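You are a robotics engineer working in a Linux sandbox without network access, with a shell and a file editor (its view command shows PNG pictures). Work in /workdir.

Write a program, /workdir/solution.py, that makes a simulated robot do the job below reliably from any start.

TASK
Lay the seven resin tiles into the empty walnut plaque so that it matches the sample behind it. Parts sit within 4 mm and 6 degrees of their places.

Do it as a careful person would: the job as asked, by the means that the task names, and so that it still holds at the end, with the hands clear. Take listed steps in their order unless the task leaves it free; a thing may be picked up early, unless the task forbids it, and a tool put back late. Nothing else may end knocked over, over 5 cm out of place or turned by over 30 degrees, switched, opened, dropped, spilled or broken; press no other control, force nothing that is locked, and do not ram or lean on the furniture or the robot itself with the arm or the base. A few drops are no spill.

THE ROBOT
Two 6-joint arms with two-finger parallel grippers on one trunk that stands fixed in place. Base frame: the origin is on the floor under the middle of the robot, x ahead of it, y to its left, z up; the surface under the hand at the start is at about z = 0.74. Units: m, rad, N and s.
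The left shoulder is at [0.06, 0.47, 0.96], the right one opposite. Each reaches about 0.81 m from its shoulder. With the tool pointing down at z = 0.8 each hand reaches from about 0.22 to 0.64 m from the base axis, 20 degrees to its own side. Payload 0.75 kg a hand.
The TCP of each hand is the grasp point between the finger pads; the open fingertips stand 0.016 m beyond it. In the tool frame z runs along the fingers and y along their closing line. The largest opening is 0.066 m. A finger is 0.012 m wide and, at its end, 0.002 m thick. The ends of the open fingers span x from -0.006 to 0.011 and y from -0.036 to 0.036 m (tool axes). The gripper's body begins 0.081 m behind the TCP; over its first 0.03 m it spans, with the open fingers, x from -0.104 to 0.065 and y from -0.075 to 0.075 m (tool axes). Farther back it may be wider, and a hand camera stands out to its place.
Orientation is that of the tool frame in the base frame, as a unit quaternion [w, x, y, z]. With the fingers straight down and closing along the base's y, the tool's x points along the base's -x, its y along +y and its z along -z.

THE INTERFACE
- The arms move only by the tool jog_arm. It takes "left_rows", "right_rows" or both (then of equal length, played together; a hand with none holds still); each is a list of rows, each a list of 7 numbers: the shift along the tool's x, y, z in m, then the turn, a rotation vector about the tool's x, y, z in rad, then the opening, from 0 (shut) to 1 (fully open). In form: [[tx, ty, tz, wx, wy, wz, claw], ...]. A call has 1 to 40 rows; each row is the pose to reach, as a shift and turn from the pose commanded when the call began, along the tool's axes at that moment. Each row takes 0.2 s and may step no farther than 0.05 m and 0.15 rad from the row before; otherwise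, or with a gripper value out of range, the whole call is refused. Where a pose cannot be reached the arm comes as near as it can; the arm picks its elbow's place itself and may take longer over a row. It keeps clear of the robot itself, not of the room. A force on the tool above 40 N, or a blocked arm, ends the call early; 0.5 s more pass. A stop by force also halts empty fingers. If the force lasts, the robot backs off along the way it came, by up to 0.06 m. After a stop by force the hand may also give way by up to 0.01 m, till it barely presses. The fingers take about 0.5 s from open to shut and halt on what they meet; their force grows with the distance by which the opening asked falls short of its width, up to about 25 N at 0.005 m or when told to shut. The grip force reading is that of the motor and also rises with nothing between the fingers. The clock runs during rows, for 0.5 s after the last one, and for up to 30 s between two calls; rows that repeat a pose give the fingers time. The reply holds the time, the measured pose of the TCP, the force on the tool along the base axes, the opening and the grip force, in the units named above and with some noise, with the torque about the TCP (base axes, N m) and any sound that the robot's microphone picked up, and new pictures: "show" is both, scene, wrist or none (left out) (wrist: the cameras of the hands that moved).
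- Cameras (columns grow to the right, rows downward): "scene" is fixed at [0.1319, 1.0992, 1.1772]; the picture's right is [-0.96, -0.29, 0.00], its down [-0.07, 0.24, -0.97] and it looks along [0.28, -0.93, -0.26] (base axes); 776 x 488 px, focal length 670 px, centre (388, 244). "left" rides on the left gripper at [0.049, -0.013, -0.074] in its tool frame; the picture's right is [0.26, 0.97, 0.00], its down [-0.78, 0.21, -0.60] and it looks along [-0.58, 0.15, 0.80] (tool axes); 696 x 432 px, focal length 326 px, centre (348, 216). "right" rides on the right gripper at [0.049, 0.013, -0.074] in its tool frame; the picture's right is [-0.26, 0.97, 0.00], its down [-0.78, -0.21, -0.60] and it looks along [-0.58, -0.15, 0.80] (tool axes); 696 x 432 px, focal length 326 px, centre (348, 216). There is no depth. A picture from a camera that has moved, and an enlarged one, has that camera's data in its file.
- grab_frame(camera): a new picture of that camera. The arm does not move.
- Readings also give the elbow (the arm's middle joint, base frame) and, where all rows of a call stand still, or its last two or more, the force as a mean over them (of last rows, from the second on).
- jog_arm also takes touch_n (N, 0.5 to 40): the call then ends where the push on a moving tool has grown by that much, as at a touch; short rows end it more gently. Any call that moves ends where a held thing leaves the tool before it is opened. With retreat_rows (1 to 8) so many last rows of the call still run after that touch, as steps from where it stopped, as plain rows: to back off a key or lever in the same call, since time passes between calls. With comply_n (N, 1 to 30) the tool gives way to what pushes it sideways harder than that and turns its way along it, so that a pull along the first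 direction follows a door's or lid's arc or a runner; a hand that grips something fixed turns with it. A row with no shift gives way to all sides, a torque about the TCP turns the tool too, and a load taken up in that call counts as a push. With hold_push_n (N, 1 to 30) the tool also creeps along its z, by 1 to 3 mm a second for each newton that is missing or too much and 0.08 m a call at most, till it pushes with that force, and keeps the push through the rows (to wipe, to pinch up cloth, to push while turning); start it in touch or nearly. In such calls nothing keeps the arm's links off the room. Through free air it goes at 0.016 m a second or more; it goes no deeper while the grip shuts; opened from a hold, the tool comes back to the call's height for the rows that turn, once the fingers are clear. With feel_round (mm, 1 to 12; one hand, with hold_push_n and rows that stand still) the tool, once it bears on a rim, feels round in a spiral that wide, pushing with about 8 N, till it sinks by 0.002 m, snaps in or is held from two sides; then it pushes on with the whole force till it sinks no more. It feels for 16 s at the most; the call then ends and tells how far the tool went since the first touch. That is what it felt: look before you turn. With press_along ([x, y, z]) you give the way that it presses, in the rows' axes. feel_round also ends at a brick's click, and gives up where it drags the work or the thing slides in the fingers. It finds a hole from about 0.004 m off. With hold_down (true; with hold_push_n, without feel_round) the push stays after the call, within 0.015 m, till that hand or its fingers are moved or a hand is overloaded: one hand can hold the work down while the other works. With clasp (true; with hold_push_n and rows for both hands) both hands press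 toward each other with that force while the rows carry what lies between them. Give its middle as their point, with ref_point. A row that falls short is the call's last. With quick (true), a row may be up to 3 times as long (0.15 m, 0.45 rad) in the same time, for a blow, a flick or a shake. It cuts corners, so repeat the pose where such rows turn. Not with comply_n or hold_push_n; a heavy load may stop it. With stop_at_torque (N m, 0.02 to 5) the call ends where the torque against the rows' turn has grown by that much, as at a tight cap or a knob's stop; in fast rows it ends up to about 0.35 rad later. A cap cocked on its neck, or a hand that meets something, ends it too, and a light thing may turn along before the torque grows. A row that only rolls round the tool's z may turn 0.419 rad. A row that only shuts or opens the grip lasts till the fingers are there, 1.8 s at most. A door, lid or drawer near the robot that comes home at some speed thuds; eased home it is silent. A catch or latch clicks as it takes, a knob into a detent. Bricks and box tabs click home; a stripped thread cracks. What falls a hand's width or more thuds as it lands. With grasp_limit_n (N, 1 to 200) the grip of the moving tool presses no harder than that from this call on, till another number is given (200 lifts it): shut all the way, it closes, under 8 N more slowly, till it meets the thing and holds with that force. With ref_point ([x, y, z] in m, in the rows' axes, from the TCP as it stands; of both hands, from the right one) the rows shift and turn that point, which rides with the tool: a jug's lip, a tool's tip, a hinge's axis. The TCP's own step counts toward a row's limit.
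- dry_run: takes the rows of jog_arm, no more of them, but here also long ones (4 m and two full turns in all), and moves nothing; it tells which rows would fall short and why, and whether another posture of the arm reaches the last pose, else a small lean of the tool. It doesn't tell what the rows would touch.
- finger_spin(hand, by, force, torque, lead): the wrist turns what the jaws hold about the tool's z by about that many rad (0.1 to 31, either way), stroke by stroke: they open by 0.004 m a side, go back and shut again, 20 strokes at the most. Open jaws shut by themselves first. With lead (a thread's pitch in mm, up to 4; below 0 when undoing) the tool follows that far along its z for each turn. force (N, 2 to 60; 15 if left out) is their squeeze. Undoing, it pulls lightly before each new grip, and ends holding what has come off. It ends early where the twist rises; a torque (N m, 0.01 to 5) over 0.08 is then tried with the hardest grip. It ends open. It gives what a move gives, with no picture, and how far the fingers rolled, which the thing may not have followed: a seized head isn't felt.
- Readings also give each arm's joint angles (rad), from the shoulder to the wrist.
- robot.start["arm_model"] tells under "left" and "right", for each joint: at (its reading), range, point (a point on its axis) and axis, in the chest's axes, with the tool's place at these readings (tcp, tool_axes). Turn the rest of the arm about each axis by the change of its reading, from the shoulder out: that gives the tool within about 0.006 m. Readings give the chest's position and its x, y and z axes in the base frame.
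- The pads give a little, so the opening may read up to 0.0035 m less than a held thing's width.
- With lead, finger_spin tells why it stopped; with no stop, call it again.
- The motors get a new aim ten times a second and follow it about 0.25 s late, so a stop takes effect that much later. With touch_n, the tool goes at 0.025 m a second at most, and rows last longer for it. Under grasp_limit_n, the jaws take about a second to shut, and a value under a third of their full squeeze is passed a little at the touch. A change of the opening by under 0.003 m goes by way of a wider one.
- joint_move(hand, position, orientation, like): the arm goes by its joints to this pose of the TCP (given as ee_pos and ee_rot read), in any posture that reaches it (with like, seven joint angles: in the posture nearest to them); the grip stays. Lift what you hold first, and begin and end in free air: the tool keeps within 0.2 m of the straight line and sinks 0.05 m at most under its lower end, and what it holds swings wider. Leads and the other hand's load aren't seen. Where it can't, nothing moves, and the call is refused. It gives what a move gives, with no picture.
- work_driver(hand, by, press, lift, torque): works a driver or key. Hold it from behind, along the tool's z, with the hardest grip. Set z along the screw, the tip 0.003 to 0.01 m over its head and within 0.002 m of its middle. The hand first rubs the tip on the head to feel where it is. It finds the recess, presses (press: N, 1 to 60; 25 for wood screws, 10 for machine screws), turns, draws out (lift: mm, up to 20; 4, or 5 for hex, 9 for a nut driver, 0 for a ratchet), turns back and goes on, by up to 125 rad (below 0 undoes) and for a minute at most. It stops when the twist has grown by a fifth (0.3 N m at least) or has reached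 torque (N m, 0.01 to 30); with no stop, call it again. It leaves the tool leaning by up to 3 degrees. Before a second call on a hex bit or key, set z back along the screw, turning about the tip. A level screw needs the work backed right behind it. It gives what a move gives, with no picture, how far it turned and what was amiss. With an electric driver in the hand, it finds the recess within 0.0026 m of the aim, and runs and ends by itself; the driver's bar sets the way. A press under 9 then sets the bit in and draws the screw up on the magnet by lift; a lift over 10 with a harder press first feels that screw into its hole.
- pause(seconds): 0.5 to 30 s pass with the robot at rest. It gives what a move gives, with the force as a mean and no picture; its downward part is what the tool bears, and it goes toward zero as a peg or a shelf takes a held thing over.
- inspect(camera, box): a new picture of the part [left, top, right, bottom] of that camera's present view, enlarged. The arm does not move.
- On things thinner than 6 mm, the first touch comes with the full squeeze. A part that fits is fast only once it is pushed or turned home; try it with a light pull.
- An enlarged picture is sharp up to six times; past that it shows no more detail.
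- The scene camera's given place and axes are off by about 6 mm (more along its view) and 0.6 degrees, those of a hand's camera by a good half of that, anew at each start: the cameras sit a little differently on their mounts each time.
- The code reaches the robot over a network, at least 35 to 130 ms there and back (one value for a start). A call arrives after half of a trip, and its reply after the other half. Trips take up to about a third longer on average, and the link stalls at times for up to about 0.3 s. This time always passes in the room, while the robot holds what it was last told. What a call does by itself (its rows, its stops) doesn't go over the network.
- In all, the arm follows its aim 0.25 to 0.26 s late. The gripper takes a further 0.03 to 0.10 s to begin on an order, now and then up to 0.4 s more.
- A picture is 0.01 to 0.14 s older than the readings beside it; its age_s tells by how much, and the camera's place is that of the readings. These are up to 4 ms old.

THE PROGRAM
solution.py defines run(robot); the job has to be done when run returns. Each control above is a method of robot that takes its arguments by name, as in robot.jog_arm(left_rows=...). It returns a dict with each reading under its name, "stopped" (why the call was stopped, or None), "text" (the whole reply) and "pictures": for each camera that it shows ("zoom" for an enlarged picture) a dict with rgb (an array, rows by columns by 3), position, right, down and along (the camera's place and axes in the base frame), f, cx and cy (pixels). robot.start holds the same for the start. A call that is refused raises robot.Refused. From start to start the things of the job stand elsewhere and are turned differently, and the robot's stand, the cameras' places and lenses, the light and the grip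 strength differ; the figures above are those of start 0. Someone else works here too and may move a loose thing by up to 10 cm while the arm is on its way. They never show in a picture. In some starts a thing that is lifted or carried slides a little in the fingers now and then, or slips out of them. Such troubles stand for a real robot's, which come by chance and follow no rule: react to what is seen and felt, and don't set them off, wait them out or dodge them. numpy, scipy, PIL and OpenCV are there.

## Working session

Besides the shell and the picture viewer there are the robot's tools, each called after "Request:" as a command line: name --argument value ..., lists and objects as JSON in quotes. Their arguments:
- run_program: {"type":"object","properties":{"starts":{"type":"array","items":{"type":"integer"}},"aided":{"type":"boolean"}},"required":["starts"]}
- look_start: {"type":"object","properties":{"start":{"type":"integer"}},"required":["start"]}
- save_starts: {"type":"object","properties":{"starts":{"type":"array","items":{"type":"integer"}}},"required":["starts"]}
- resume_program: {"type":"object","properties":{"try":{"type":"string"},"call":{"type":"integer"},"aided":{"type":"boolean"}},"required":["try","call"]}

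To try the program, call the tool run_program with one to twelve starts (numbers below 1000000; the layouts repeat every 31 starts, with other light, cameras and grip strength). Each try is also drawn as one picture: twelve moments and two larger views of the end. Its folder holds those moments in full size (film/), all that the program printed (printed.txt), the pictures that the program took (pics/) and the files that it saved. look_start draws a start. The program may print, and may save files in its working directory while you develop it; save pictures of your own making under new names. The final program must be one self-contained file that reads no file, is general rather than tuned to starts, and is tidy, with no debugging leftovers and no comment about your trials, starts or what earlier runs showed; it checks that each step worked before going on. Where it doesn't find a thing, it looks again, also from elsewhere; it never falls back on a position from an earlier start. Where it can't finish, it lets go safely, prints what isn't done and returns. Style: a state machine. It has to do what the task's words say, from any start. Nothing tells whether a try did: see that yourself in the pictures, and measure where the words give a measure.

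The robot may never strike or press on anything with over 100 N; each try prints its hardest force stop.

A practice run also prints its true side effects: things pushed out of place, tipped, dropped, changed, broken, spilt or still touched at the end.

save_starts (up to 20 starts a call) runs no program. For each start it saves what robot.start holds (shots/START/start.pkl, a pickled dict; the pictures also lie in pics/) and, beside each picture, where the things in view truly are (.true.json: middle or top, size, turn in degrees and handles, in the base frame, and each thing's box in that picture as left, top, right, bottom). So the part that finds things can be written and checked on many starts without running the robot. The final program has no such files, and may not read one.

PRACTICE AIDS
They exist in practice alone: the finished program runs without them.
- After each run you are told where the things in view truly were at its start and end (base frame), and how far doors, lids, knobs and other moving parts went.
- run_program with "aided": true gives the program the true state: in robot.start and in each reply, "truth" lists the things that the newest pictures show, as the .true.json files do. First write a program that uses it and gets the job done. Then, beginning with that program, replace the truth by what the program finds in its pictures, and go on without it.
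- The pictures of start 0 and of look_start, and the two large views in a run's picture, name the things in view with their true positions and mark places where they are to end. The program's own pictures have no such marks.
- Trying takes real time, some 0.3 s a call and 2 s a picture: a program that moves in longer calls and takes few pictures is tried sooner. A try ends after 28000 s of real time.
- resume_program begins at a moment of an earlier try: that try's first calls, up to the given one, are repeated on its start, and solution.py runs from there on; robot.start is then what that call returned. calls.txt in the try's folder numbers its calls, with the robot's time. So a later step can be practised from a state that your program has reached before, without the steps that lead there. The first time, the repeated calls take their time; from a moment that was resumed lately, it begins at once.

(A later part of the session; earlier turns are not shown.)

```bash
cd /workdir; cat src/p3*.py src/p4*.py
```

```text
# ---------------------------------------------------------------- the arms

JOINT_AXES = np.eye(3)[[2, 1, 1, 2, 1, 2]]
LINKS = np.array([(0, 0, 0), (0.05955, 0, 0.3), (0, 0, 0.3), (0, 0, 0), (0, 0, 0), (0, 0, 0.1998)])
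JOINT_LOW = np.array([-3.0, -1.75, 0.1, -1.5, 0.2, -3.0])
JOINT_HIGH = np.array([3.0, 1.21, 3.05, 1.5, 2.17, 3.0])
REACH = 0.601                   # shoulder to wrist
EASY_REACH = 0.56               # farther out, the joints' friction reads as a large force
MASSES = ((1, 0.8, (0.02, 0, 0.2)), (2, 0.75, (0, 0, 0.19)), (5, 0.9, (-0.005, 0, 0.09)))   # link, kg, centre
DROOP = np.array([0, 2.8, 2.0, 14, 8, 0]) * 1e-3            # rad that a joint gives per N m of weight
STICTION = np.array([4.5, 14.5, 9, 2, 2, 5.5]) * 1e-3       # rad by which a joint trails its command
TIPS = frame((3 * MM, 0, 16 * MM))                          # the middle between the fingertips, from the TCP
FULL_GAP = 66 * MM


class Interrupted(Exception):
    """The robot ended a move early."""


def pointing(position, heading, lean):
    """A fingertip pose: the camera's side faces `heading`, and the hand leans back from it by `lean`."""
    return flat(*position, heading + np.pi) @ frame(turn=(0, np.pi + lean, 0))


def heading_of(tips):
    return np.arctan2(tips[0, 1], -tips[1, 1])


class Arm:
    """One arm: its kinematics, the errors of its readings, and moves that allow for droop and friction."""

    # Joint offsets, bending under load, the stand's pose, the hand's pose.
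    ERROR_SPREAD = np.array([15, 15, 15, 40, 30, 35, 0, 0.7, 1.5, 5, 5, 0,
                             3, 3, 3, 4, 4, 3, 0.6, 0.6, 0.6, 4, 4, 4]) * 1e-3

    def __init__(self, robot, side):
        self.robot, self.side = robot, side
        self.sign = 1 if side == "left" else -1
        self.shoulder = np.array([0.06, 0.47 * self.sign, 0.96])
        self.errors = np.zeros(len(self.ERROR_SPREAD))
        self.doubt = np.diag(self.ERROR_SPREAD ** 2)
        self.bias, self.stiction = np.zeros(6), STICTION.copy()
        self.opening = FULL_GAP
        self.grey = np.zeros(3)
        self.read(robot.start)
        self.command = self.tcp
        picture = robot.start["pictures"][side]
        axes = Rotation.from_matrix(np.transpose([picture["right"], picture["down"], picture["along"]]))
        self.mount = inverse(self.tcp @ TIPS) @ frame(picture["position"], axes.as_rotvec())

    def links(self, joints):
        """The frame of each link, and the TCP's."""
        poses, pose = [], frame(self.shoulder)
        for axis, angle, link in zip(JOINT_AXES, joints, LINKS):
            poses.append(pose @ frame(turn=axis * angle))
            pose = shifted(poses[-1], poses[-1][:3, :3] @ link)
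        return np.array(poses), pose

    def jacobian(self, joints, point):
        poses = self.links(joints)[0]
        axes = np.einsum("jab,jb->ja", poses[:, :3, :3], JOINT_AXES)
        return np.c_[np.cross(axes, point - poses[:, :3, 3]), axes].T

    def loads(self, joints):
        """The torque that the arm's weight puts on each joint."""
        poses = self.links(joints)[0]
        return sum(-9.81 * mass * self.jacobian(joints, moved(poses[link], centre))[2] * (np.arange(6) <= link)
                   for link, mass, centre in MASSES)

    def solve(self, tcp):
        """Joint angles for TCP poses, drawn in to what the arm reaches, and the reach that they ask for."""
        wrist = tcp[..., :3, 3] - tcp[..., :3, :3] @ LINKS[5] - self.shoulder
        upper, fore, crook = np.linalg.norm(LINKS[1]), LINKS[2, 2], np.arctan2(LINKS[1, 0], LINKS[1, 2])
        reach = np.linalg.norm(wrist, axis=-1)
        span = np.minimum(reach, REACH)
        bend = np.arccos((span ** 2 - upper ** 2 - fore ** 2) / (2 * upper * fore))
        waist = np.arctan2(wrist[..., 1], wrist[..., 0])
        lift = np.arccos(wrist[..., 2] / span) - np.arctan2(fore * np.sin(bend), upper + fore * np.cos(bend))
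        undo = Rotation.from_euler("ZY", np.c_[waist.ravel(), (lift + bend).ravel()]).inv()
        rest = undo.as_matrix().reshape(*waist.shape, 3, 3) @ tcp[..., :3, :3]
        return np.stack([waist, lift - crook, bend + crook, np.arctan2(rest[..., 1, 2], rest[..., 0, 2]),
                         tilt_of(rest), np.arctan2(rest[..., 2, 1], -rest[..., 2, 0])], -1), reach

    def tips_at(self, joints):
        """Where the fingertips truly are at these joint readings."""
        offset, bending, stand, hand = self.errors.reshape(4, 6)
        return nudge(stand) @ self.links(joints + offset + bending * self.loads(joints))[1] @ TIPS @ nudge(hand)

    def nominal(self, tips):
        """The TCP's pose, as seen from the arm's own stand, for a pose of the fingertips."""
        stand, hand = self.errors.reshape(4, 6)[2:]
        return inverse(nudge(stand)) @ tips @ inverse(TIPS @ nudge(hand))

    def joints_for(self, tips):
        """The joint readings at which the fingertips truly have this pose."""
        offset, bending = self.errors.reshape(4, 6)[:2]
        joints = self.solve(self.nominal(tips))[0]
        return joints - offset - bending * self.loads(joints)

    def vantage(self, point, turn=0.0, lean=15 * DEG, distance=0.27):
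        """A pose from which the camera sees a point between the open fingers; `turn` is from straight outward."""
        way = point - self.shoulder
        heading = np.arctan2(way[1], way[0]) + np.pi + self.sign * turn
        sight = self.mount[:3, 3] + distance * np.array([-0.66, 0.12 * self.sign, 0.74])
        for lean in np.linspace(lean, -20 * DEG if np.cos(turn) > 0 else 45 * DEG, 8):
            pose = pointing(point, heading, lean) @ frame(-sight)
            if self.solve(self.nominal(pose))[1] < REACH - 10 * MM:
                break
        return pose

    def view(self, points=None):
        """What the hand's camera sees now; with points, the part around them, enlarged."""
        if self.picture is None:
            self.send([self.command], look=True)
        view = View(self.picture, self.tips @ self.mount, self.grey)
        if points is not None:
            pixels = np.clip(view.project(points), 0, view.free.shape[::-1]).astype(int)
            if np.ptp(pixels, axis=0).min() > 40:
                reply = self.robot.inspect(camera=self.side, box=np.r_[pixels.min(0), pixels.max(0)].tolist())
                view = View(reply["pictures"]["zoom"], view.pose, self.grey)
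        view.mask_fingers(self.tips, self.gap)
        return view

    def find_fingers(self):
        """Over the bare table: measure where the camera sits from the fingertips, and its colour cast."""
        self.grey = np.median(self.view().rgb[100:240, 300:400], (0, 1))
        match = fit([View(self.picture, self.mount)], finger_shape(self.gap), np.eye(4), spread(4, 4, 0.3, 0.3),
                    starts=300)
        if match.support > 0.85:
            self.mount = inverse(match.pose) @ self.mount
        return match.support > 0.85

    def anchor(self, plaque):
        """Begin a calibration that takes the plaque's pose as exact, and the stand's as that much less certain."""
        self.doubt = np.diag(self.ERROR_SPREAD ** 2)
        self.loosen(plaque, spread(15, 0, 0, 3))

    def loosen(self, plaque, covariance):
        """Allow for the plaque having moved by about that much."""
        self.doubt[12:18, 12:18] += carried_over(plaque, covariance)

    def calibrate(self, view, plaque, others=(), match=None):
        """Update the errors, and the view's pose, from how the plaque shows (a Kalman filter's step)."""
        turns = self.jacobian(self.joints, np.zeros(3))
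        effect = np.c_[turns, turns * self.loads(self.joints), np.eye(6), adjoint(self.tips)]
        effect = -adjoint(inverse(plaque)) @ effect
        self.doubt += np.diag((0.01 * self.ERROR_SPREAD) ** 2)
        expected = effect @ self.doubt @ effect.T + spread(0.25, 0.25, 0.12, 0.1)
        match = match or fit([view], PLAQUE, plaque, 2 * expected, others, starts=100)
        if match.support < 0.65 or match.pieces < (12 if np.trace(expected[:3, :3]) < (2 * MM) ** 2 else 50):
            return False
        gain = self.doubt @ effect.T @ inverse(expected)
        self.errors += gain @ as_vector(inverse(plaque) @ match.pose)
        self.doubt -= gain @ (expected - inverse(inverse(expected) + match.information / 2)) @ gain.T
        view.pose = self.tips @ self.mount
        return True

    @property
    def tips(self):
        return self.tips_at(self.joints)

    def read(self, reply):
        """Take in a reply; the TCP's reading refines the coarser joint angles."""
        self.gap = reply[f"{self.side}_finger_gap"]
        self.picture = reply.get("pictures", {}).get(self.side)
        turn = Rotation.from_quat(np.roll(reply[f"{self.side}_ee_rot"], -1)).as_rotvec()
        self.tcp = frame(reply[f"{self.side}_ee_pos"], turn)
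        joints = np.delete(reply[f"{self.side}_joint angles"], 2) * np.where(JOINT_AXES[:, 2], -self.sign, 1)
        tcp = self.links(joints)[1]
        weights = np.array([3, 3, 3, 0.7, 0.7, 0.7])
        miss = np.r_[self.tcp[:3, 3] - tcp[:3, 3], as_vector(self.tcp @ inverse(tcp))[3:]] * weights
        slope = self.jacobian(joints, tcp[:3, 3]) * weights[:, None]
        self.joints = joints + np.linalg.solve(slope.T @ slope + np.eye(6), slope.T @ miss)

    def reset(self, tips):
        """Go to a pose by the joints, which also makes the robot's commanded pose known."""
        tcp = tips @ inverse(TIPS)
        joints = self.solve(tcp)[0]
        self.command = self.links(joints)[1]
        self.bias[:] = 0
        self.read(self.robot.joint_move(
            hand=self.side, position=self.command[:3, 3].tolist(),
            orientation=np.roll(Rotation.from_matrix(self.command[:3, :3]).as_quat(), 1).tolist(),
            like=np.insert(joints * np.where(JOINT_AXES[:, 2], -self.sign, 1), 2, 0).tolist()))

    def line(self, start, end, step):
        """Poses along a line, turning about the vertical the way that the wrist allows, and never at full stretch."""
        change = self.joints_for(end) - self.joints_for(start)
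        swing = heading_of(end) - heading_of(start)
        swing += 2 * np.pi * np.round((change[0] - change[5] - swing) / (2 * np.pi))
        rest = as_vector(inverse(start) @ flat(0, 0, 0, -swing) @ end)[3:]
        way = end[:3, 3] - start[:3, 3]
        count = int(max(np.linalg.norm(way) / step, np.hypot(swing, np.linalg.norm(rest)) / 0.11)) + 1
        parts = np.linspace(0, 1, count + 1)
        poses = np.array([flat(0, 0, 0, part * swing) @ start @ frame(turn=part * rest) for part in parts])
        poses[:, :3, 3] = start[:3, 3] + np.outer(parts, way)
        joints, reach = self.solve(self.nominal(poses))
        excess = np.maximum(reach - np.maximum(np.linspace(reach[0], reach[-1], count + 1), EASY_REACH), 0)
        poses[:, :2, 3] -= excess[:, None] * np.c_[np.cos(joints[:, 0]), np.sin(joints[:, 0])]
        return poses[1:]

    def move(self, *goals, step=30 * MM, look=False, free=True):
        """Take the fingertips through these poses, leading each joint by what droop and friction cost it.

        What a move through free air misses by is allowed for in the next ones.
        """
        poses = [pose for a, b in zip((self.tips, *goals), goals) for pose in self.line(a, b, step)]
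        path = np.array([self.joints] + [self.joints_for(pose) for pose in poses])
        ways = np.clip(np.diff(path, axis=0) / 5e-4, -1, 1)
        easing = path[-1] + np.outer((0.3, 0.08, 0, 0), path[-2] - path[-1])
        aims = [joints - self.bias - DROOP * self.loads(joints) + self.stiction * way
                for joints, way in zip([*path[:-1], *easing], [ways[0], *ways, *[ways[-1]] * 3])]
        aims = [self.solve(self.links(np.clip(aim, JOINT_LOW, JOINT_HIGH))[1])[0] for aim in aims]
        self.send([self.links(aim)[1] for aim in aims], look)
        if free:
            miss = np.clip(self.joints - path[-1], -0.01, 0.01)
            self.bias = np.clip(self.bias + 0.55 * miss, -0.025, 0.025)
            self.stiction = np.clip(self.stiction - 0.2 * miss * ways[-1], 0.5 * STICTION, 1.5 * STICTION)

    def settle(self, goal, across=0.6 * MM, up=1.2 * MM, tries=5):
        """Repeat a move till the readings agree with it."""
        for _ in range(tries):
            miss = self.tips[:3, 3] - goal[:3, 3]
            if np.hypot(*miss[:2]) < across and abs(miss[2]) < up and angle_between(goal, self.tips) < 20 * across:
                return True
            self.move(goal, step=10 * MM)
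        return False

    def relax(self):
        """Stop pressing on anything, without moving."""
        self.send([self.links(self.joints - self.bias - DROOP * self.loads(self.joints))[1]], False)

    def grip(self, opening, look=False):
        self.opening = np.clip(opening, 0, FULL_GAP)
        self.send([self.command] * 2, look)

    def send(self, commands, look):
        """Play TCP poses as rows, with no step too long for a row."""
        queue, last = [], self.command
        for command in commands:
            change = as_vector(inverse(last) @ command)
            count = int(max(np.linalg.norm(change[:3]) / 0.048, np.linalg.norm(change[3:]) / 0.125)) + 1
            queue += [last @ nudge(change * part / count) for part in range(1, count + 1)]
            last = command
        while queue:
            batch, queue = queue[:16], queue[16:]
            rows = [[*as_vector(inverse(self.command) @ pose).tolist(), float(self.opening / FULL_GAP)]
                    for pose in batch]
            reply = self.robot.jog_arm(**{f"{self.side}_rows": rows}, show="wrist" if look and not queue else "none")
            self.command = batch[-1]
            self.read(reply)
            if reply["stopped"] or "out of reach" in reply["text"]:
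                self.command = self.tcp
                raise Interrupted(reply["stopped"] or "out of reach")


# ---------------------------------------------------------------- tiles, grips and routes

GRIP_HEIGHT = 11 * MM
LEANS = np.r_[-48:39:6, 39] * DEG
# Points on the back of a shut finger, and the hand's outermost corners, in the fingertips' frame.
FINGER_BACK = np.array([(x + flare * length, 2 + 0.44 * length, -length) for length in (0, 4, 8, 12, 16, 22, 30)
                        for x, flare in ((-5, -0.36), (0, 0), (5, 0.2))]) * MM
HAND_CORNERS = np.array([(x, side * y, z) for side in (-1, 1) for x, y, z in (
    (15, 65, -50), (-25, 65, -50), (62, 75, -97), (62, 25, -97), (-40, 75, -97), (-107, 25, -115),
    (45, 45, -240))]) * MM
BODY_FRONT, BODY_TOP = 0.225, 0.86      # the hands keep out of this room over the robot's stand
SEARCH_GRID = grid(np.arange(0.2, 0.8, 4 * MM), np.arange(-0.75, 0.75, 4 * MM), BOARD_Z + 8 * MM)
OUTLINE_GRID = grid(*[np.linspace(-0.8, 0.8, 30)] * 2, 0)[..., :2]


@dataclass
class Grip:
    pose: np.ndarray            # the fingertips in the tile's frame
    width: float
    cost: float
    stance: np.ndarray = None   # to right a tile: how it is set on an edge, so that it sinks down face up


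def pinches(polygon):
    """Ways to pinch a rounded polygon: one finger flat on a side, the other on the side or corner across from it.

    Each is the point between the fingers, a heading along the side, the width, and how poor the hold is.
    """
    outline = ring(polygon, 0, 0.5 * MM, 0)[:, 0, :2]
    for start, end, normal in zip(polygon[2::3], np.roll(polygon, -1, 0)[2::3], normals(polygon)[2::3]):
        along = unit(end - start)
        places, depths = (outline - start) @ along, (start - outline) @ normal

        def width(place, half):
            return depths[abs(places - place) < half].max()

        def fault(place):
            wedge = max((width(spot, 5.5 * MM) - width(spot, 3.5 * MM)) / (2 * MM)
                        for spot in place + np.array([-2, 2]) * MM)
            skew = abs(width(place + 4 * MM, MM) - width(place - 4 * MM, MM)) / (8 * MM)
            overhang = max(6 * MM - min(place, np.linalg.norm(end - start) - place), 0)
            return (4 * wedge ** 2 + 0.2 * skew + (abs(place - places.mean()) / (15 * MM)) ** 2
                    + overhang / (8 * MM) + max(width(place, 5 * MM) - 48 * MM, 0) / (8 * MM))

        first, last = max(2 * MM, places.min() + 4 * MM), min(np.linalg.norm(end - start) - MM, places.max() - 4 * MM)
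        place = min(np.arange(first, last, 0.5 * MM), key=fault)
        span = width(place, 5 * MM)
        for way in (along, -along) if span < FULL_GAP - 8 * MM else ():
            yield start + place * along - span / 2 * normal, np.arctan2(way[1], way[0]), span, fault(place)


def strain(lean):
    """What a lean of the hand costs; toward the camera's side it spoils the view."""
    return (lean / (50 * DEG if lean > 0 else 20 * DEG)) ** 2


class Tile:
    def __init__(self, name):
        middle, foot, block, self.shape = tile_geometry(name)
        self.name, self.hue, self.saturation = name, *PATTERN[name][2:]
        self.corners = at_height(foot, 0)
        self.hull = np.vstack([self.corners, at_height(foot, FOOT_HEIGHT), at_height(block, TILE_HEIGHT)])
        self.sides = unit(np.roll(self.corners, -1, 0) - self.corners)
        self.look_alikes = [flat(0, 0, 0, yaw * DEG) for yaw in ((0, 120, 240) if len(foot) == 3 else (0,))]
        self.overturned = [self.tipped(side, tilt * DEG) for side in self.sides for tilt in (85, 122)]
        self.overturned.append(self.tipped(self.sides[0], np.pi))
        self.grips = [Grip(pointing((*point, GRIP_HEIGHT), heading, lean), width, fault + strain(lean))
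                      for point, heading, width, fault in pinches(block) for lean in LEANS]
        self.righting_grips = [*self.foot_grips(foot), *self.face_grips()]
        self.place = flat(*middle, SEAT_Z - RIM_Z)  # in the plaque's frame
        self.outward = np.r_[np.clip(middle / (28 * MM), -1, 1), 0]
        self.pose = None                            # where it was last seen
        self.lost = True
        self.tumbled = False                        # may lie any side up
        self.seated = False                         # flat on the pocket's floor
        self.attempts = self.nudges = self.vain_searches = 0

    def tipped(self, axis, tilt):
        """The pose in which the tile, turned about a level axis, stands with its middle over the origin."""
        pose = frame(turn=tilt * axis) @ frame((0, 0, -TILE_HEIGHT / 2))
        return raised(pose, -moved(pose, self.hull)[:, 2].min())

    def righting_grip(self, pose, width, cost, axis, tilt):
        """A grip with its stance: tilted about that axis, as low as the hand can go."""
        stance = self.tipped(axis, tilt)
        spare = max(15.5 * MM - moved(stance @ pose, HAND_CORNERS)[:, 2].min(), MM)
        return Grip(pose, width, cost + 4 * tilt + spare / (8 * MM), raised(stance, spare))

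    def foot_grips(self, foot):
        """For a tile that lies upside down: across the foot, from the underside, with the hand leaning far over."""
        for (point, heading, width, fault), lean in itertools.product(pinches(rounded(foot, MM)), (42, 54, 66)):
            pose = backed_off(pointing((*point, FOOT_HEIGHT / 2), heading, np.pi + lean * DEG), -5 * MM)
            yield self.righting_grip(pose, width, fault, pose[:3, 1], (87 - lean / 2) * DEG)

    def face_grips(self):
        """For a tile that lies on a side: one finger on the top face, the other on the underside."""
        for side, way, lean in itertools.product(self.sides, (0, np.pi), LEANS[::2]):
            upended = self.tipped(side, np.pi / 2)
            point = moved(upended, (0, 0, TILE_HEIGHT / 2)) + (0, 0, 2 * MM)
            pose = inverse(upended) @ pointing(point, np.arctan2(side[1], side[0]) + way, lean)
            yield self.righting_grip(pose, TILE_HEIGHT, strain(lean), side, 58 * DEG)

    def likeness(self, view, points):
        """How much the picture looks like this tile at these points, from 0 to 1."""
        pixels = view.project(points)
        chroma = view.chroma(pixels)
        if self.hue is None:
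            return np.clip((0.2 - abs(chroma)) / 0.1, 0, 1) * (view.colours(pixels).mean(-1) / 255) ** 2
        near = abs(np.angle(chroma / np.exp(1j * self.hue * DEG))) < 18 * DEG
        return (near & (abs(chroma) > self.saturation)).astype(float)

    def credit(self, views, match, others):
        """A match's merit, less what the colours say against it: foreign ones within its outline, its own around it."""
        wrong = shown = 1
        for view in views:
            corners = view.project(moved(match.pose, self.hull))
            pixels = corners.mean(0) + np.ptp(corners, axis=0).max() * OUTLINE_GRID
            depth = view.meet(pixels, self.shape, match.pose)[0]
            inside = depth < np.inf
            points = view.pose[:3, 3] + view.rays(pixels) * np.where(inside, depth, 0.01)[..., None]
            seen, chroma = view.sees(points, others), view.chroma(pixels)
            foreign, own = abs(chroma) > 0.25, False
            if self.hue is not None:
                foreign &= abs(np.angle(chroma / np.exp(1j * self.hue * DEG))) > 30 * DEG
                own = (self.likeness(view, points) > 0.5) & (abs(chroma) > 0.7 * abs(chroma[inside]).max(initial=0))
            wrong += (np.where(inside, foreign, own) & seen).sum()
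            shown += (inside & seen).sum()
        return match.merit - 0.5 * min(wrong / shown, 1)

    def spots(self, view, others):
        """Places on the table where the picture looks more like this tile than it does around them."""
        seen = view.sees(SEARCH_GRID, others) & (np.linalg.norm(SEARCH_GRID - view.pose[:3, 3], axis=2) < 0.45)
        layers = np.dstack([self.likeness(view, SEARCH_GRID) * seen, seen])
        near, wide = (cv2.GaussianBlur(layers, None, blur) for blur in (3, 9))
        score = near[..., 0] - near[..., 1] * wide[..., 0] / (wide[..., 1] + 1e-6)
        peaks = (score == cv2.dilate(score, np.ones((13, 13)))) & (score > 0.06)
        return SEARCH_GRID[peaks][np.argsort(-score[peaks])[:3]]

    def distrust(self, tried, amount=1.0):
        """Make a grip that went wrong, and the others on that side, less attractive."""
        for grip in self.grips + self.righting_grips:
            grip.cost += amount / 2 * (int(grip.width == tried.width) + (grip is tried))

    def gaps(self, poses, other):
        """How far the foot would keep from that of another tile, at each of these poses."""
        def beyond(tile, points):
            sides = tile.shape.solids[0][:-2]
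            return (points @ sides[:, :3].T - sides[:, 3]).min(-2).max(-1)
        return np.maximum(beyond(other, moved(inverse(other.pose) @ poses, self.corners)),
                          beyond(self, moved(inverse(poses) @ other.pose, other.corners)))

    def overlaps(self, pose, tiles):
        return any(self.gaps(pose, other) < -12 * MM for other in tiles)


@dataclass
class Leg:
    """One pick and one put."""
    cost: float
    arm: Arm
    grip: Grip
    target: np.ndarray
    final: bool = False

    @property
    def righting(self):
        return self.grip.stance is not None


def efforts(arm, grips, poses, obstacles, crowded=slice(None)):
    """What each grip costs on a tile at each pose (infinite if it can't be had), and the joints' angles.

    Only the `crowded` poses are checked against the obstacles.
    """
    tips = poses[:, None] @ np.array([grip.pose for grip in grips])
    joints, reach = arm.solve(arm.nominal(tips))
    cost = np.array([grip.cost for grip in grips]) + (np.maximum(reach - REACH + 30 * MM, 0) / (20 * MM)) ** 2
    fine = (reach < REACH - 8 * MM) & ((joints > JOINT_LOW + 0.1) & (joints < JOINT_HIGH - 0.1)).all(-1)
    x, _, z = moved(tips, HAND_CORNERS).T
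    fine &= (z > np.where(x < BODY_FRONT, BODY_TOP, TABLE_Z + 15 * MM)).all(0).T
    fingers = FINGER_BACK + np.array([(0, grip.width / 2 + 3 * MM, 0) for grip in grips])[:, None]
    hand = np.concatenate([fingers, fingers * (1, -1, 1), [HAND_CORNERS] * len(fingers)], 1)
    for shape, pose in obstacles:
        points = moved(inverse(pose) @ tips[crowded], hand)
        for solid in shape.solids:
            cost[crowded] += (np.minimum(outside(solid, points).min(-1) - MM, 0) / (3 * MM)) ** 2
    return np.where(fine & (cost < 25), cost, np.inf), joints


def best_leg(arms, tile, goal, stops, obstacles, direct):
    """The first leg of the cheapest way to the goal: straight there, or with a new grip at one of the stops."""
    poses = np.array([tile.pose, goal, *stops])
    outward, onward = [], []
    for arm in arms:
        cost, joints = efforts(arm, tile.grips, poses, obstacles, slice(2))
        outward.append(cost + cost[0] + ((joints - joints[0])[..., 5] / np.pi) ** 2 + 3)
        onward.append(cost + cost[1] + ((joints - joints[1])[..., 5] / np.pi) ** 2 + 3)
    rest = np.min(onward, (0, 2))
    rest[:2] = np.inf, 0 if direct else np.inf
    total = np.array(outward) + rest[:, None]
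    arm, stop, grip = np.unravel_index(total.argmin(), total.shape)
    return Leg(total.min(), arms[arm], tile.grips[grip], poses[stop], stop == 1) if total.min() < np.inf else None


def righting_leg(arms, tile, stops, obstacles):
    """The cheapest way to take an overturned tile and tip it face up at one of the stops."""
    legs = []
    for arm, grip in itertools.product(arms, tile.righting_grips):
        cost, before = efforts(arm, [grip], tile.pose[None], obstacles)
        if cost < np.inf:
            poses = np.array(stops) @ grip.stance
            total, after = efforts(arm, [grip], poses, obstacles)
            total += cost + 0.3 * ((after - before) ** 2).sum(-1)
            legs.append(Leg(total.min(), arm, grip, poses[total.argmin()]))
    return min((leg for leg in legs if leg.cost < np.inf), key=lambda leg: leg.cost, default=None)
```

```bash
cd /workdir; sed -n 1,290p src/p5*.py
```

```text
# ---------------------------------------------------------------- the job

TRAVEL_Z = RIM_Z + 46 * MM
WALL_GAP = 1.0 * MM             # between a tile at its place and the pocket's wall
PLACE_TOLERANCE = 2.8 * MM, 3.5 * DEG
MOST_ATTEMPTS, MOST_VAIN_SEARCHES = 30, 2       # for each tile
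MOST_MISHAPS = 25


class Job:
    """The state machine. Each state is a method that does one step, checks it and returns the next state."""

    def __init__(self, robot):
        self.robot = robot
        self.arms = [Arm(robot, side) for side in ("left", "right")]
        self.tiles = [Tile(name) for name in PATTERN]
        self.arm = self.arms[0]     # the one that is out; the other is parked
        self.plaque = None
        self.tile = self.leg = None
        self.held = None            # the gripped tile's pose in the fingertips' frame
        self.searches = self.mishaps = 0
        self.ready = False

    def run(self):
        state = self.prepare
        while state:
            try:
                state = state()
            except (Interrupted, self.robot.Refused) as reason:
                print(f"A move ended early: {reason}")
                self.mishaps += 1
                state = self.recover if self.mishaps < MOST_MISHAPS + 4 else None
        left = [tile.name for tile in self.tiles if not self.in_place(tile)]
        print(f"Not in place: {', '.join(left)}." if left else "All seven tiles are in place.")

    # ------------------------------------------------------------ moving and looking

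    def park_pose(self, shift=0.0):
        return pointing((0.3, (0.42 + shift) * self.arm.sign, 0.96), np.pi, 25 * DEG)

    def travel(self, goal, look=True):
        z = TRAVEL_Z + (40 * MM if self.leg and self.leg.righting else 0)
        above = [raised(pose, z - pose[2, 3]) for pose in (self.arm.tips, goal) if pose[2, 3] < z]
        self.arm.move(*above, goal, look=look)

    def use(self, arm):
        if arm is not self.arm:
            self.travel(self.park_pose(), look=False)
            self.arm = arm

    def nearest_arm(self, point):
        return min(self.arms, key=lambda arm: np.linalg.norm(point - arm.shoulder) - 0.04 * (arm is self.arm))

    def other_tiles(self, tile=None):
        return [(other.shape, other.pose) for other in self.tiles if other is not tile and not other.lost]

    def surroundings(self, tile):
        return [(PLAQUE, self.plaque), (EASEL, self.plaque), *self.other_tiles(tile)]

    def look(self, points=None):
        """The hand camera's view, with the arm calibrated anew if the plaque shows."""
        view = self.arm.view(points)
        if self.held is not None:
            self.tile.pose = self.arm.tips @ self.held
        self.arm.calibrate(view, self.plaque, self.other_tiles())
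        return view

    def look_at(self, point, *vantage):
        self.travel(self.arm.vantage(point, *vantage))
        return self.look()

    def within(self, outline, points):
        """How far points lie inside an outline that is given in the plaque's frame."""
        return -outside(prism(outline, -1, 1), moved(inverse(self.plaque), points))

    def ground(self, points):
        inside = [self.within(outline, points) > 0 for outline in (POCKET, PLAQUE_OUTLINE, BOARD)]
        return np.select(inside, (SEAT_Z, RIM_Z, BOARD_Z), TABLE_Z)

    def clearance(self, tile, pose):
        """The height of the tile's lowest corner over the ground."""
        corners, inner = (moved(pose, part * tile.hull) for part in (1, 0.85))
        return (corners[:, 2] - self.ground(inner)).min()

    def sightings(self, view, tile, others):
        """Rough matches of a tile that could lie anywhere in the view, even on top of those that are laid."""
        rests = [np.eye(4), *tile.overturned] if tile.tumbled else [np.eye(4)]
        for spot, rest in itertools.product(tile.spots(view, [(EASEL, self.plaque)]), rests):
            ground, play = self.ground(spot), carried_over(inverse(rest), spread(6, 3, 1, 10))
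            play += spread(4, 4, 6, 0) * (tilt_of(rest) > 0)
            for z in (ground, SEAT_Z + TILE_HEIGHT) if ground > BOARD_Z else (ground,):
                x, y = view.slid(flat(*spot), z + moved(rest, tile.hull)[:, 2].max() / 2)[:2, 3]
                for yaw in np.arange(0, 360, 24) * DEG:
                    yield fit([view], tile.shape, flat(x, y, z, yaw) @ rest, play, others)

    def locate(self, view, tile):
        """Match a tile where it was last seen, or else anywhere in the view; it may be turned or tipped."""
        others = self.surroundings(tile)

        def credit(match):
            clearance = self.clearance(tile, match.pose)
            over_plaque = self.within(PLAQUE_OUTLINE, match.pose[:3, 3]) > 0
            oddities = ((0.02, over_plaque), (0.05, tilt_of(match.pose) > 2 * DEG),
                        (0.2, clearance < -7 * MM), (0.1, clearance > 7 * MM and not over_plaque),
                        (0.08, not tile.lost and angle_between(tile.pose, match.pose) > 60 * DEG))
            return tile.credit([view], match, others) - sum(cost for cost, applies in oddities if applies)

        def best_of(guesses):
            guesses = [levelled(pose, pose[2, 3]) if tilt_of(pose) < 4 * DEG else pose for pose in guesses]
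            return max((refit([view], tile.shape, guess, spread(4, 3, 0.4, 4), spread(5, 6, 9, 8), others, credit)
                        for guess in guesses), key=credit, default=Match(np.eye(4)))

        best = best_of([] if tile.pose is None else [tile.pose @ turn for turn in tile.look_alikes])
        if credit(best) < 0.68:
            anew = best_of([match.pose for match in sorted(self.sightings(view, tile, others), key=credit)[-6:]])
            best = anew if credit(anew) > credit(best) + 0.02 else best
        if credit(best) < (0.53 if tile.lost else 0.5):
            return None
        # One picture tells depth poorly, so a tile that is about on the ground is taken to be on it.
        clearance = self.clearance(tile, best.pose)
        if abs(clearance) < 7 * MM:
            best.pose = view.slid(best.pose, best.pose[2, 3] - clearance + np.clip(clearance, -MM, MM))
        return best

    def measure(self, views, tile):
        """Match a tile on the plaque in several views at once, and see whether it lies flat on the floor."""
        others = self.surroundings(tile)

        def credit(match):
            return tile.credit(views, match, others)

        def best_of(guesses):
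            return max((refit(views, tile.shape, guess @ turn, spread(2, 2, 4, 2.5), spread(4, 5, 8, 6), others)
                        for guess, turn in itertools.product(guesses, tile.look_alikes)), key=credit)

        best = best_of([tile.pose])
        if credit(best) < 0.65:
            poses = [views[0].slid(tile.pose, SEAT_Z + part * TILE_HEIGHT) for part in (0, 0.5, 1)]
            best = best_of([best.pose, *poses, *(levelled(pose, pose[2, 3]) for pose in poses)])
        level = fit(views, tile.shape, levelled(best.pose, SEAT_Z), spread(2, 0.2, 0.1, 2.5), others)
        sunk = moved(best.pose, tile.corners)[:, 2].max() < SEAT_Z + (6 if level.merit > best.merit else 3.3) * MM
        tile.lost = credit(best) < 0.5 or sunk and tile.overlaps(level.pose, self.neighbours(tile))
        tile.seated = sunk and not tile.lost
        if not tile.lost:
            tile.pose = level.pose if tile.seated else best.pose

    def watch_grip(self, view):
        """Measure how the tile sits in the fingers, where it can slide and pivot; False if it isn't seen there."""
        narrow, wide = (carried_over(inverse(self.held), play) for play in (
            spread((1, 0.3), 0.6, (0.5, 1), 1.5), spread((4, 0.5), 4, (1.5, 8), 6)))
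        match = refit([view], self.tile.shape, self.arm.tips @ self.held, narrow, wide)
        if match.merit > 0.45:
            self.tile.pose, self.held = match.pose, inverse(self.arm.tips) @ match.pose
        return match.merit > 0.35

    def has_grip(self):
        return self.arm.gap > self.leg.grip.width - 8 * MM

    def height_over_seat(self):
        return (self.arm.tips @ self.held)[2, 3] - SEAT_Z

    def holding_at(self, pose):
        """The fingertips' pose that gives the held tile this pose."""
        return pose @ inverse(self.held)

    # ------------------------------------------------------------ the pattern

    def place_of(self, tile, outward=0.0):
        return self.plaque @ tile.place @ frame(outward * tile.outward)

    def in_place(self, tile):
        if not tile.seated:
            return False
        miss = inverse(self.place_of(tile)) @ tile.pose
        return np.hypot(*miss[:2, 3]) < PLACE_TOLERANCE[0] and abs(yaw_of(miss)) < PLACE_TOLERANCE[1]

    def on_plaque(self, tile):
        return tile.pose is not None and self.within(POCKET, moved(tile.pose, tile.corners)).max() > -5 * MM

    def covered(self, tile):
        """Whether another tile lies on top of this seated one."""
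        loose = [other for other in self.tiles if not (other.seated or other.lost)]
        return tile.seated and tile.overlaps(tile.pose, loose)

    def top_down(self, tiles):
        """Those on the plaque first, beginning with the highest."""
        return sorted(tiles, key=lambda tile: -tile.pose[2, 3] if self.on_plaque(tile) else 0)

    def neighbours(self, tile):
        return [other for other in self.tiles if other.seated and other is not tile]

    def entry(self, tile):
        """The pose near its place where the tile has the most room to go down, and that room."""
        offsets = grid(*[np.linspace(-7, 7, 57) * MM] * 2, 0).reshape(-1, 3)
        poses = shifted(np.array([self.place_of(tile)] * len(offsets)), offsets)
        room = np.min([self.within(POCKET, moved(poses, tile.corners)).min(1),
                       *(tile.gaps(poses, other) for other in self.neighbours(tile))], 0)
        best = np.argmax(np.minimum(room, 4 * MM) - 0.1 * np.linalg.norm(offsets, axis=1))
        return poses[best], room[best]

    def stops(self, tile):
        """Free, level spots where the tile can be put down for a new grip, each with many turns."""
        spots = moved(self.plaque, [(-0.187, y, 0) for y in (-0.14, -0.07, 0, 0.07, 0.14)]
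                      + [(-0.06, y, 0) for y in (-0.3, -0.19, 0.19, 0.3)])
        spots = [spot for spot in spots if abs(self.within(BOARD, spot)) > 50 * MM and all(
            np.linalg.norm(pose[:2, 3] - spot[:2]) > 0.095 for _, pose in self.other_tiles(tile))]
        return [flat(*spot[:2], self.ground(spot), yaw) for spot in spots for yaw in np.arange(0, 360, 15) * DEG]

    # ------------------------------------------------------------ states: getting to know the scene

    def prepare(self):
        """Park both arms, and let each camera find its fingers."""
        for self.arm in self.arms:
            self.arm.reset(self.park_pose())
        for self.arm in self.arms:
            for shift in (0, 0.1, -0.08):
                self.travel(self.park_pose(shift))
                if self.arm.find_fingers():
                    break
            else:
                return self.give_up(f"the {self.arm.side} camera doesn't find its fingers")
        return self.find_plaque

    def find_plaque(self):
        """Find the plaque with each arm, and calibrate the arm on it from several sides."""
        self.plaque = None
        for arm in self.arms[::-1]:
            self.use(arm)
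            if not any(self.calibrate_arm(np.array([0.52, y, RIM_Z])) for y in (0, 0.12, -0.12)):
                return self.give_up(f"the {arm.side} camera doesn't find the plaque")
        return self.read_sample

    def calibrate_arm(self, point):
        arm = self.arm
        arm.errors[:] = 0
        self.travel(arm.vantage(point, 0, 15 * DEG, 0.36))
        view = arm.view()
        spots = point + grid(np.linspace(-0.08, 0.08, 5), np.linspace(-0.2, 0.2, 11), 0).reshape(-1, 3)
        match = max((fit([view], PLAQUE, flat(*spot), spread(14, 8, 2.5, 5), starts=100) for spot in spots),
                    key=lambda match: match.support * match.pieces / (match.pieces + 20))
        plaque = levelled(match.pose, RIM_Z) if self.plaque is None else self.plaque
        arm.anchor(plaque)
        if not arm.calibrate(view, plaque, match=match):
            return False
        agreed = 0
        for turn, lean, distance in ((25, 15, 0.27), (135, 30, 0.2), (-30, -10, 0.27), (-150, 30, 0.2)):
            self.travel(arm.vantage(plaque[:3, 3], turn * DEG, lean * DEG, distance))
            agreed += arm.calibrate(arm.view(), plaque)
        if agreed >= 3:
            self.plaque = plaque
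        return agreed >= 3

    def read_sample(self):
        """Check that the sample shows the pattern that the tiles are cut to, and see which way up it is."""
        face = self.plaque @ SAMPLE_FACE
        points = grid(*[np.linspace(-0.11, 0.11, 74)] * 2, 0).reshape(-1, 3)
        for arm, turn in itertools.product(self.arms, (20 * DEG, 0)):
            self.use(arm)
            view = self.look_at(face[:3, 3], turn, -15 * DEG, 0.38)
            seen = points[view.sees(moved(face, points), ())]
            patches = {tile: seen[tile.likeness(view, moved(face, seen)) > 0.5] for tile in self.tiles if tile.hue}
            pairs = np.array([(complex(*tile.place[:2, 3]), complex(*np.median(patch, 0)[:2]))
                              for tile, patch in patches.items() if len(patch) > 50])
            if len(pairs) < 4:
                continue
            cut, shown = (pairs - pairs.mean(0)).T
            for yaw in (0, np.pi):
                if abs(shown - np.cos(yaw) * cut).max() < 25 * MM:
                    for tile in self.tiles:
                        tile.place = flat(0, 0, 0, yaw) @ tile.place
                    self.ready = True
                    return self.search
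        return self.give_up("the sample's pattern isn't recognised")

    def search(self):
        """Look for the lost tiles: first where they were last seen, then all over the table, then from other sides."""
        merits = {tile: 0 for tile in self.tiles if tile.lost and not self.hopeless(tile)}
        if not merits:
            return self.plan
        points = [tile.pose[:3, 3] for tile in merits if tile.pose is not None]
        for offsets in (((-0.02, 0.22), (0, 0.38)), ((-0.17, 0.06), (0, 0), (0.12, 0.26), (-0.15, 0.3), (0, 0.52))):
            points += [moved(self.plaque, (x, side * y, 0)) for side in (self.arm.sign, -self.arm.sign)
                       for x, y in offsets]
        for tile in merits:
            tile.tumbled, tile.attempts = tile.pose is not None, tile.attempts + 1
        for turn, point in itertools.product(np.roll((0, 30, -30), self.searches) * DEG, points):
            self.use(self.nearest_arm(point))
            view = self.look_at(np.r_[point[:2], BOARD_Z], turn, 15 * DEG, 0.3)
```

```bash
cd /workdir; sed -n 290,540p src/p5*.py; cat dev/flip.py dev/drop.py
```

```text
            view = self.look_at(np.r_[point[:2], BOARD_Z], turn, 15 * DEG, 0.3)
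            for tile in merits:
                match = self.locate(view, tile)
                if match and match.merit > merits[tile]:
                    tile.pose, tile.lost, merits[tile] = match.pose, False, match.merit
            if all(merits.values()):
                break
        self.searches += 1
        for tile in merits:
            tile.vain_searches += tile.lost
        return self.inspect if any(map(self.on_plaque, merits)) else self.plan

    # ------------------------------------------------------------ states: one pick and put

    def hopeless(self, tile):
        return tile.attempts >= MOST_ATTEMPTS or tile.vain_searches >= MOST_VAIN_SEARCHES

    def plan(self):
        """Choose the next tile, the arm, the grip and where to put it; neighbours that crowd its place come first."""
        undone = [tile for tile in self.tiles if not self.in_place(tile) and not self.hopeless(tile)]
        waiting = [tile for tile in undone if not tile.lost]
        if not waiting:
            return self.search if undone else self.finish
        for tile in self.top_down(waiting):
            goal, room = self.entry(tile)
            gaps = {other: tile.gaps(self.place_of(tile, WALL_GAP), other) for other in self.neighbours(tile)}
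            crowding = [other for other in gaps if gaps[other] < 0.8 * MM and other.nudges < 2]
            direct = room > 1.2 * MM or not crowding or tile.seated
            if not direct and not self.on_plaque(tile):
                tile = min(crowding, key=gaps.get)
                goal, direct, tile.nudges = self.place_of(tile), True, tile.nudges + 1
            stops, obstacles = self.stops(tile), self.surroundings(tile)
            leg = best_leg(self.arms, tile, goal, stops, obstacles, direct)
            leg = leg or righting_leg(self.arms, tile, stops, obstacles)
            if leg:
                self.tile, self.leg, tile.attempts = tile, leg, tile.attempts + 1
                return self.approach
            if tile not in waiting:
                return self.plan
        return self.give_up("no grip reaches the tiles that are left")

    def approach(self):
        """Hover over the tile and measure it from close by."""
        tile = self.tile
        self.use(self.leg.arm)
        self.travel(backed_off(tile.pose @ self.leg.grip.pose, 45 * MM))
        view = self.look()
        if self.on_plaque(tile):
            match = fit([view], tile.shape, tile.pose, spread(0.7, 0.3, 0.2, 0.7), self.surroundings(tile))
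            tile.pose = match.pose
            return self.grasp if match.merit > 0.25 else self.failed(self.inspect)
        match = self.locate(view, tile)
        if not match:
            tile.lost = True
            return self.failed(self.search)
        change, tile.pose = as_vector(inverse(tile.pose) @ match.pose), match.pose
        if np.linalg.norm(change[:3]) > 9 * MM or np.linalg.norm(change[3:]) > 5 * DEG:
            return self.failed(self.plan, 0.2)
        return self.grasp

    def grasp(self):
        """Lower the fingers around the block, shut them, and check the width."""
        arm, tile, grip = self.arm, self.tile, self.leg.grip
        goal = tile.pose @ grip.pose
        arm.opening = min(grip.width + (8 if self.on_plaque(tile) else 13) * MM, FULL_GAP)
        arm.move(backed_off(goal, 15 * MM), step=10 * MM)
        arm.settle(backed_off(goal, 14 * MM), 2 * MM, 3 * MM, 2)
        arm.move(goal, step=4 * MM, free=False)
        arm.settle(goal, 1.5 * MM, 1.3 * MM, 3)
        if np.linalg.norm((arm.tips - goal)[:3, 3]) > 3.5 * MM:
            return self.failed(self.withdraw)
        self.held = inverse(arm.tips) @ tile.pose
        self.held[1, 3] = inverse(grip.pose)[1, 3]
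        arm.grip(0)
        if abs(arm.gap - grip.width) > 4 * MM:
            return self.failed(self.release)
        miss = as_vector(inverse(self.place_of(tile)) @ tile.pose)
        if tile.seated and self.leg.final and np.linalg.norm(miss[:3]) < 10 * MM and abs(miss[5]) < 10 * DEG:
            return self.slide
        return self.lift

    def lift(self):
        """Raise the tile a little, and put it back unless it shows in the fingers."""
        self.tile.seated = False
        start = self.arm.tips
        self.arm.move(raised(start, 22 * MM), step=6 * MM, look=True)
        if not self.has_grip():
            return self.recover
        if self.watch_grip(self.look()):
            self.tile.tumbled = self.leg.righting
            return self.carry
        self.arm.move(start, step=6 * MM, free=False)
        return self.failed(self.release)

    def carry(self):
        """Take the tile over its target, and see how it sits in the fingers now."""
        self.travel(self.holding_at(raised(self.leg.target, 28 * MM)))
        if not self.has_grip():
            return self.recover
        self.watch_grip(self.look())
        return self.insert if self.leg.final else self.tip_over if self.leg.righting else self.put_down

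    def tip_over(self):
        """Set the tile on an edge, leaning well over, and let it sink down face up."""
        arm, goal = self.arm, self.leg.target @ self.leg.grip.pose
        arm.move(raised(goal, 6 * MM), step=5 * MM)
        arm.move(goal, step=2 * MM, free=False)
        arm.grip(arm.gap + 24 * MM)
        self.tile.pose, self.tile.lost, self.held = levelled(self.leg.target, self.ground(goal[:3, 3])), True, None
        arm.move(backed_off(goal, 50 * MM), step=5 * MM, free=False)
        arm.opening = FULL_GAP
        return self.search

    def put_down(self):
        """Lower the tile till the table stops it."""
        for height in (8, 0, -3, -6, -9):
            goal = self.holding_at(raised(self.leg.target, height * MM))
            self.arm.move(goal, step=6 * MM, free=height > 0)
            if height <= 0 and self.arm.tips[2, 3] - goal[2, 3] > 2.5 * MM:
                break
        return self.release

    def insert(self):
        """Line the tile up just above the rim and lower it; if it catches, feel around with a light push."""
        arm = self.arm
        entry, room = self.entry(self.tile)
        arm.move(self.holding_at(raised(entry, 13 * MM)), step=5 * MM, look=True)
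        self.watch_grip(self.look())
        arm.move(self.holding_at(raised(entry, 8.5 * MM)), step=3 * MM)
        arm.settle(self.holding_at(raised(entry, 8 * MM)), max(0.4 * room, 0.8 * MM), 2 * MM, 3)
        arm.move(self.holding_at(raised(entry, 1 * MM)), step=2 * MM, free=False)
        for radius, height in ((0, 0), (2, 0), (3.5, 0), (5, -0.5), (7, -1), (0, -1), (0, -1)):
            if self.height_over_seat() < 2.6 * MM:
                return self.slide
            miss = complex(*(entry - arm.tips @ self.held)[:2, 3]) / MM
            radii = [min(abs(miss), 3)] if radius == 0 else [*radius * np.exp(2j * np.pi * np.arange(9) / 8), 0]
            path = [shifted(entry, MM * np.array([spot.real, spot.imag, height]))
                    for spot in np.exp(1j * np.angle(miss)) * np.array(radii)]
            arm.move(*map(self.holding_at, path), step=2 * MM, free=False, look=True)
            self.watch_grip(arm.view())
        for other in self.neighbours(self.tile):
            other.nudges = 0
        return self.failed(self.release)

    def slide(self):
        """Ease the tile along the floor against the pocket's walls, which leaves the most room for the next ones."""
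        arm, tile = self.arm, self.tile
        if len(self.neighbours(tile)) == len(self.tiles) - 1:
            goal = push = self.place_of(tile)
        else:
            goal, push = self.place_of(tile, WALL_GAP), self.place_of(tile, WALL_GAP + 2.5 * MM)
        for _ in range(3):
            arm.move(self.holding_at(raised(push, -1.5 * MM)), step=2 * MM, free=False)
            miss = (goal - arm.tips @ self.held)[:3, 3] * (1, 1, 0)
            if np.linalg.norm(miss) < 1.2 * MM and self.height_over_seat() < 2 * MM:
                break
            push = shifted(push, np.clip(miss, -2 * MM, 2 * MM))
        return self.release

    def release(self):
        """Let go without pressing, and with the fingers just clear of the tile."""
        self.arm.relax()
        self.tile.pose, self.held = self.arm.tips @ self.held, None
        self.arm.grip(self.arm.gap + 8 * MM)
        for arm in self.arms if self.leg.final else ():
            arm.loosen(self.plaque, spread(0.5, 0, 0, 0.2))
        return self.withdraw

    def withdraw(self):
        """Draw the fingers out along their own line, and see where the tile has been left."""
        arm, tile, start = self.arm, self.tile, self.arm.tips
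        arm.move(*(backed_off(start, distance * MM) for distance in (0.5, 1.2, 2.5, 18)), step=2.5 * MM, free=False)
        arm.opening = FULL_GAP
        arm.move(backed_off(start, 60 * MM), step=10 * MM, look=True)
        if self.on_plaque(tile):
            return self.inspect
        match = self.locate(self.look(), tile)
        if not match:
            tile.lost = True
            return self.search
        tile.pose = match.pose
        return self.plan

    def inspect(self):
        """Measure every tile on the plaque from several sides."""
        known = [tile for tile in self.tiles if not tile.lost]
        views = [self.look()]
        for turn in sorted((20 * DEG, -25 * DEG), key=lambda turn: turn * self.arm.sign * self.arm.joints[5]):
            self.look_at(self.plaque[:3, 3], turn, 15 * DEG, 0.29)
            views.append(self.look(moved(self.plaque, at_height(1.05 * PLAQUE_OUTLINE, 0))))
        for view in views:
            seen = fit([view], PLAQUE, self.plaque, spread(1, 0.5, 0.25, 0.3), self.other_tiles(), starts=100)
            view.pose = self.plaque @ inverse(seen.pose) @ view.pose
        for tile in self.top_down(filter(self.on_plaque, self.tiles)):
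            if not self.covered(tile):
                self.measure(views, tile)
        return self.search if any(tile.lost for tile in known) else self.plan

    # ------------------------------------------------------------ states: trouble and the end

    def failed(self, state, blame=1.0):
        """Go on with that state, and rather take another grip next time."""
        self.tile.distrust(self.leg.grip, blame)
        return state

    def recover(self):
        """After a move that ended early or lost the tile: rise clear, and see what the hand still holds."""
        arm = self.arm
        if self.held is not None and not self.has_grip():
            self.tile.pose, self.held = levelled(arm.tips @ self.held, self.ground(arm.tips[:3, 3])), None
            self.tile.lost, self.tile.seated = True, False
        arm.move(raised(arm.tips, max(TRAVEL_Z + 20 * MM - arm.tips[2, 3], 10 * MM)), step=10 * MM, free=False)
        arm.reset(arm.tcp @ TIPS)
        if self.mishaps >= MOST_MISHAPS:
            return self.give_up("too many moves ended early")
        if self.held is not None:
            return self.failed(self.carry)
        arm.opening = FULL_GAP
        state = self.search if any(tile.lost for tile in self.tiles) else self.inspect
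        return self.failed(state) if self.leg else state if self.ready else self.prepare

    def give_up(self, reason):
        print(f"Stopping: {reason}.")
        return self.finish if self.held is None else self.let_go

    def let_go(self):
        """Set the held tile down at the nearest free spot."""
        pose = self.arm.tips @ self.held
        stop = min(self.stops(self.tile), key=lambda stop: np.linalg.norm((stop - pose)[:3, 3]))
        self.leg.target = shifted(pose, stop[:3, 3] - (*pose[:2, 3], moved(pose, self.tile.hull)[:, 2].min()))
        self.travel(self.holding_at(raised(self.leg.target, 28 * MM)), look=False)
        self.put_down()
        self.release()
        return self.finish

    def finish(self):
        """Take the hands clear."""
        self.travel(self.park_pose(), look=False)


def run(robot):
    Job(robot).run()


_carry = Job.carry


def carry(self):
    st = self.__dict__.setdefault('_fl', dict(done=set(), rng=np.random.default_rng(int(abs(self.robot.start['left_ee_pos'][0]) * 1e5))))
    t, g, arm, rng = self.tile, self.leg.grip, self.arm, st['rng']
    if t.name in st['done'] or self.leg.righting: return _carry(self)
    st['done'].add(t.name)
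    if rng.random() < .25: return _carry(self)
    stance = t.tipped(g.pose[:3, 1], -rng.uniform(100, 125) * DEG)
    stance = raised(stance, max(.03 - moved(stance @ g.pose, HAND_CORNERS)[:, 2].min(), .005))
    poses = np.array(self.stops(t)) @ stance
    cost, joints = efforts(arm, [g], poses, self.surroundings(t))
    cost = cost[:, 0] + .3 * ((joints[:, 0] - arm.joints) ** 2).sum(1) + rng.random(len(poses)) * 1.5
    if not np.isfinite(cost.min()): return _carry(self)
    goal = poses[cost.argmin()] @ g.pose
    arm.move(raised(arm.tips, .9 - arm.tips[2, 3]), raised(goal, .04), goal)
    arm.grip(FULL_GAP)
    arm.move(raised(goal, .08))
    raise Interrupted('D')


Job.carry = carry


import sys as _sys
_getattr = _Recorder.__getattr__


def _dropping(self, name):
    call = _getattr(self, name)
    if name != 'jog_arm': return call
    if '_rng' not in self.__dict__: self._rng = np.random.default_rng(int(abs(self.start['left_ee_pos'][0]) * 1e5))

    def f(**args):
        key = [k for k in args if k.endswith('_rows')][0]
        rows = args[key]
        fr, names = _sys._getframe(), []
        while fr: names.append(fr.f_code.co_name); fr = fr.f_back
        gap = [d for d in self.log if 'time_s' in d][-1][key[:-5] + '_finger_gap']
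        if 'carry' in names and gap > .015 and self._rng.random() < .33:
            k = int(self._rng.integers(len(rows)))
            rows = rows + [rows[-1]] * 4
            args[key] = rows[:k] + [r[:6] + [min((gap + .006) / .066, 1)] for r in rows[k:k + 3]] + [rows[k + 2]] * 4
            reply = call(**args)
            reply['stopped'] = 'D'
            return reply
        return call(**args)
    return f


_Recorder.__getattr__ = _dropping
```

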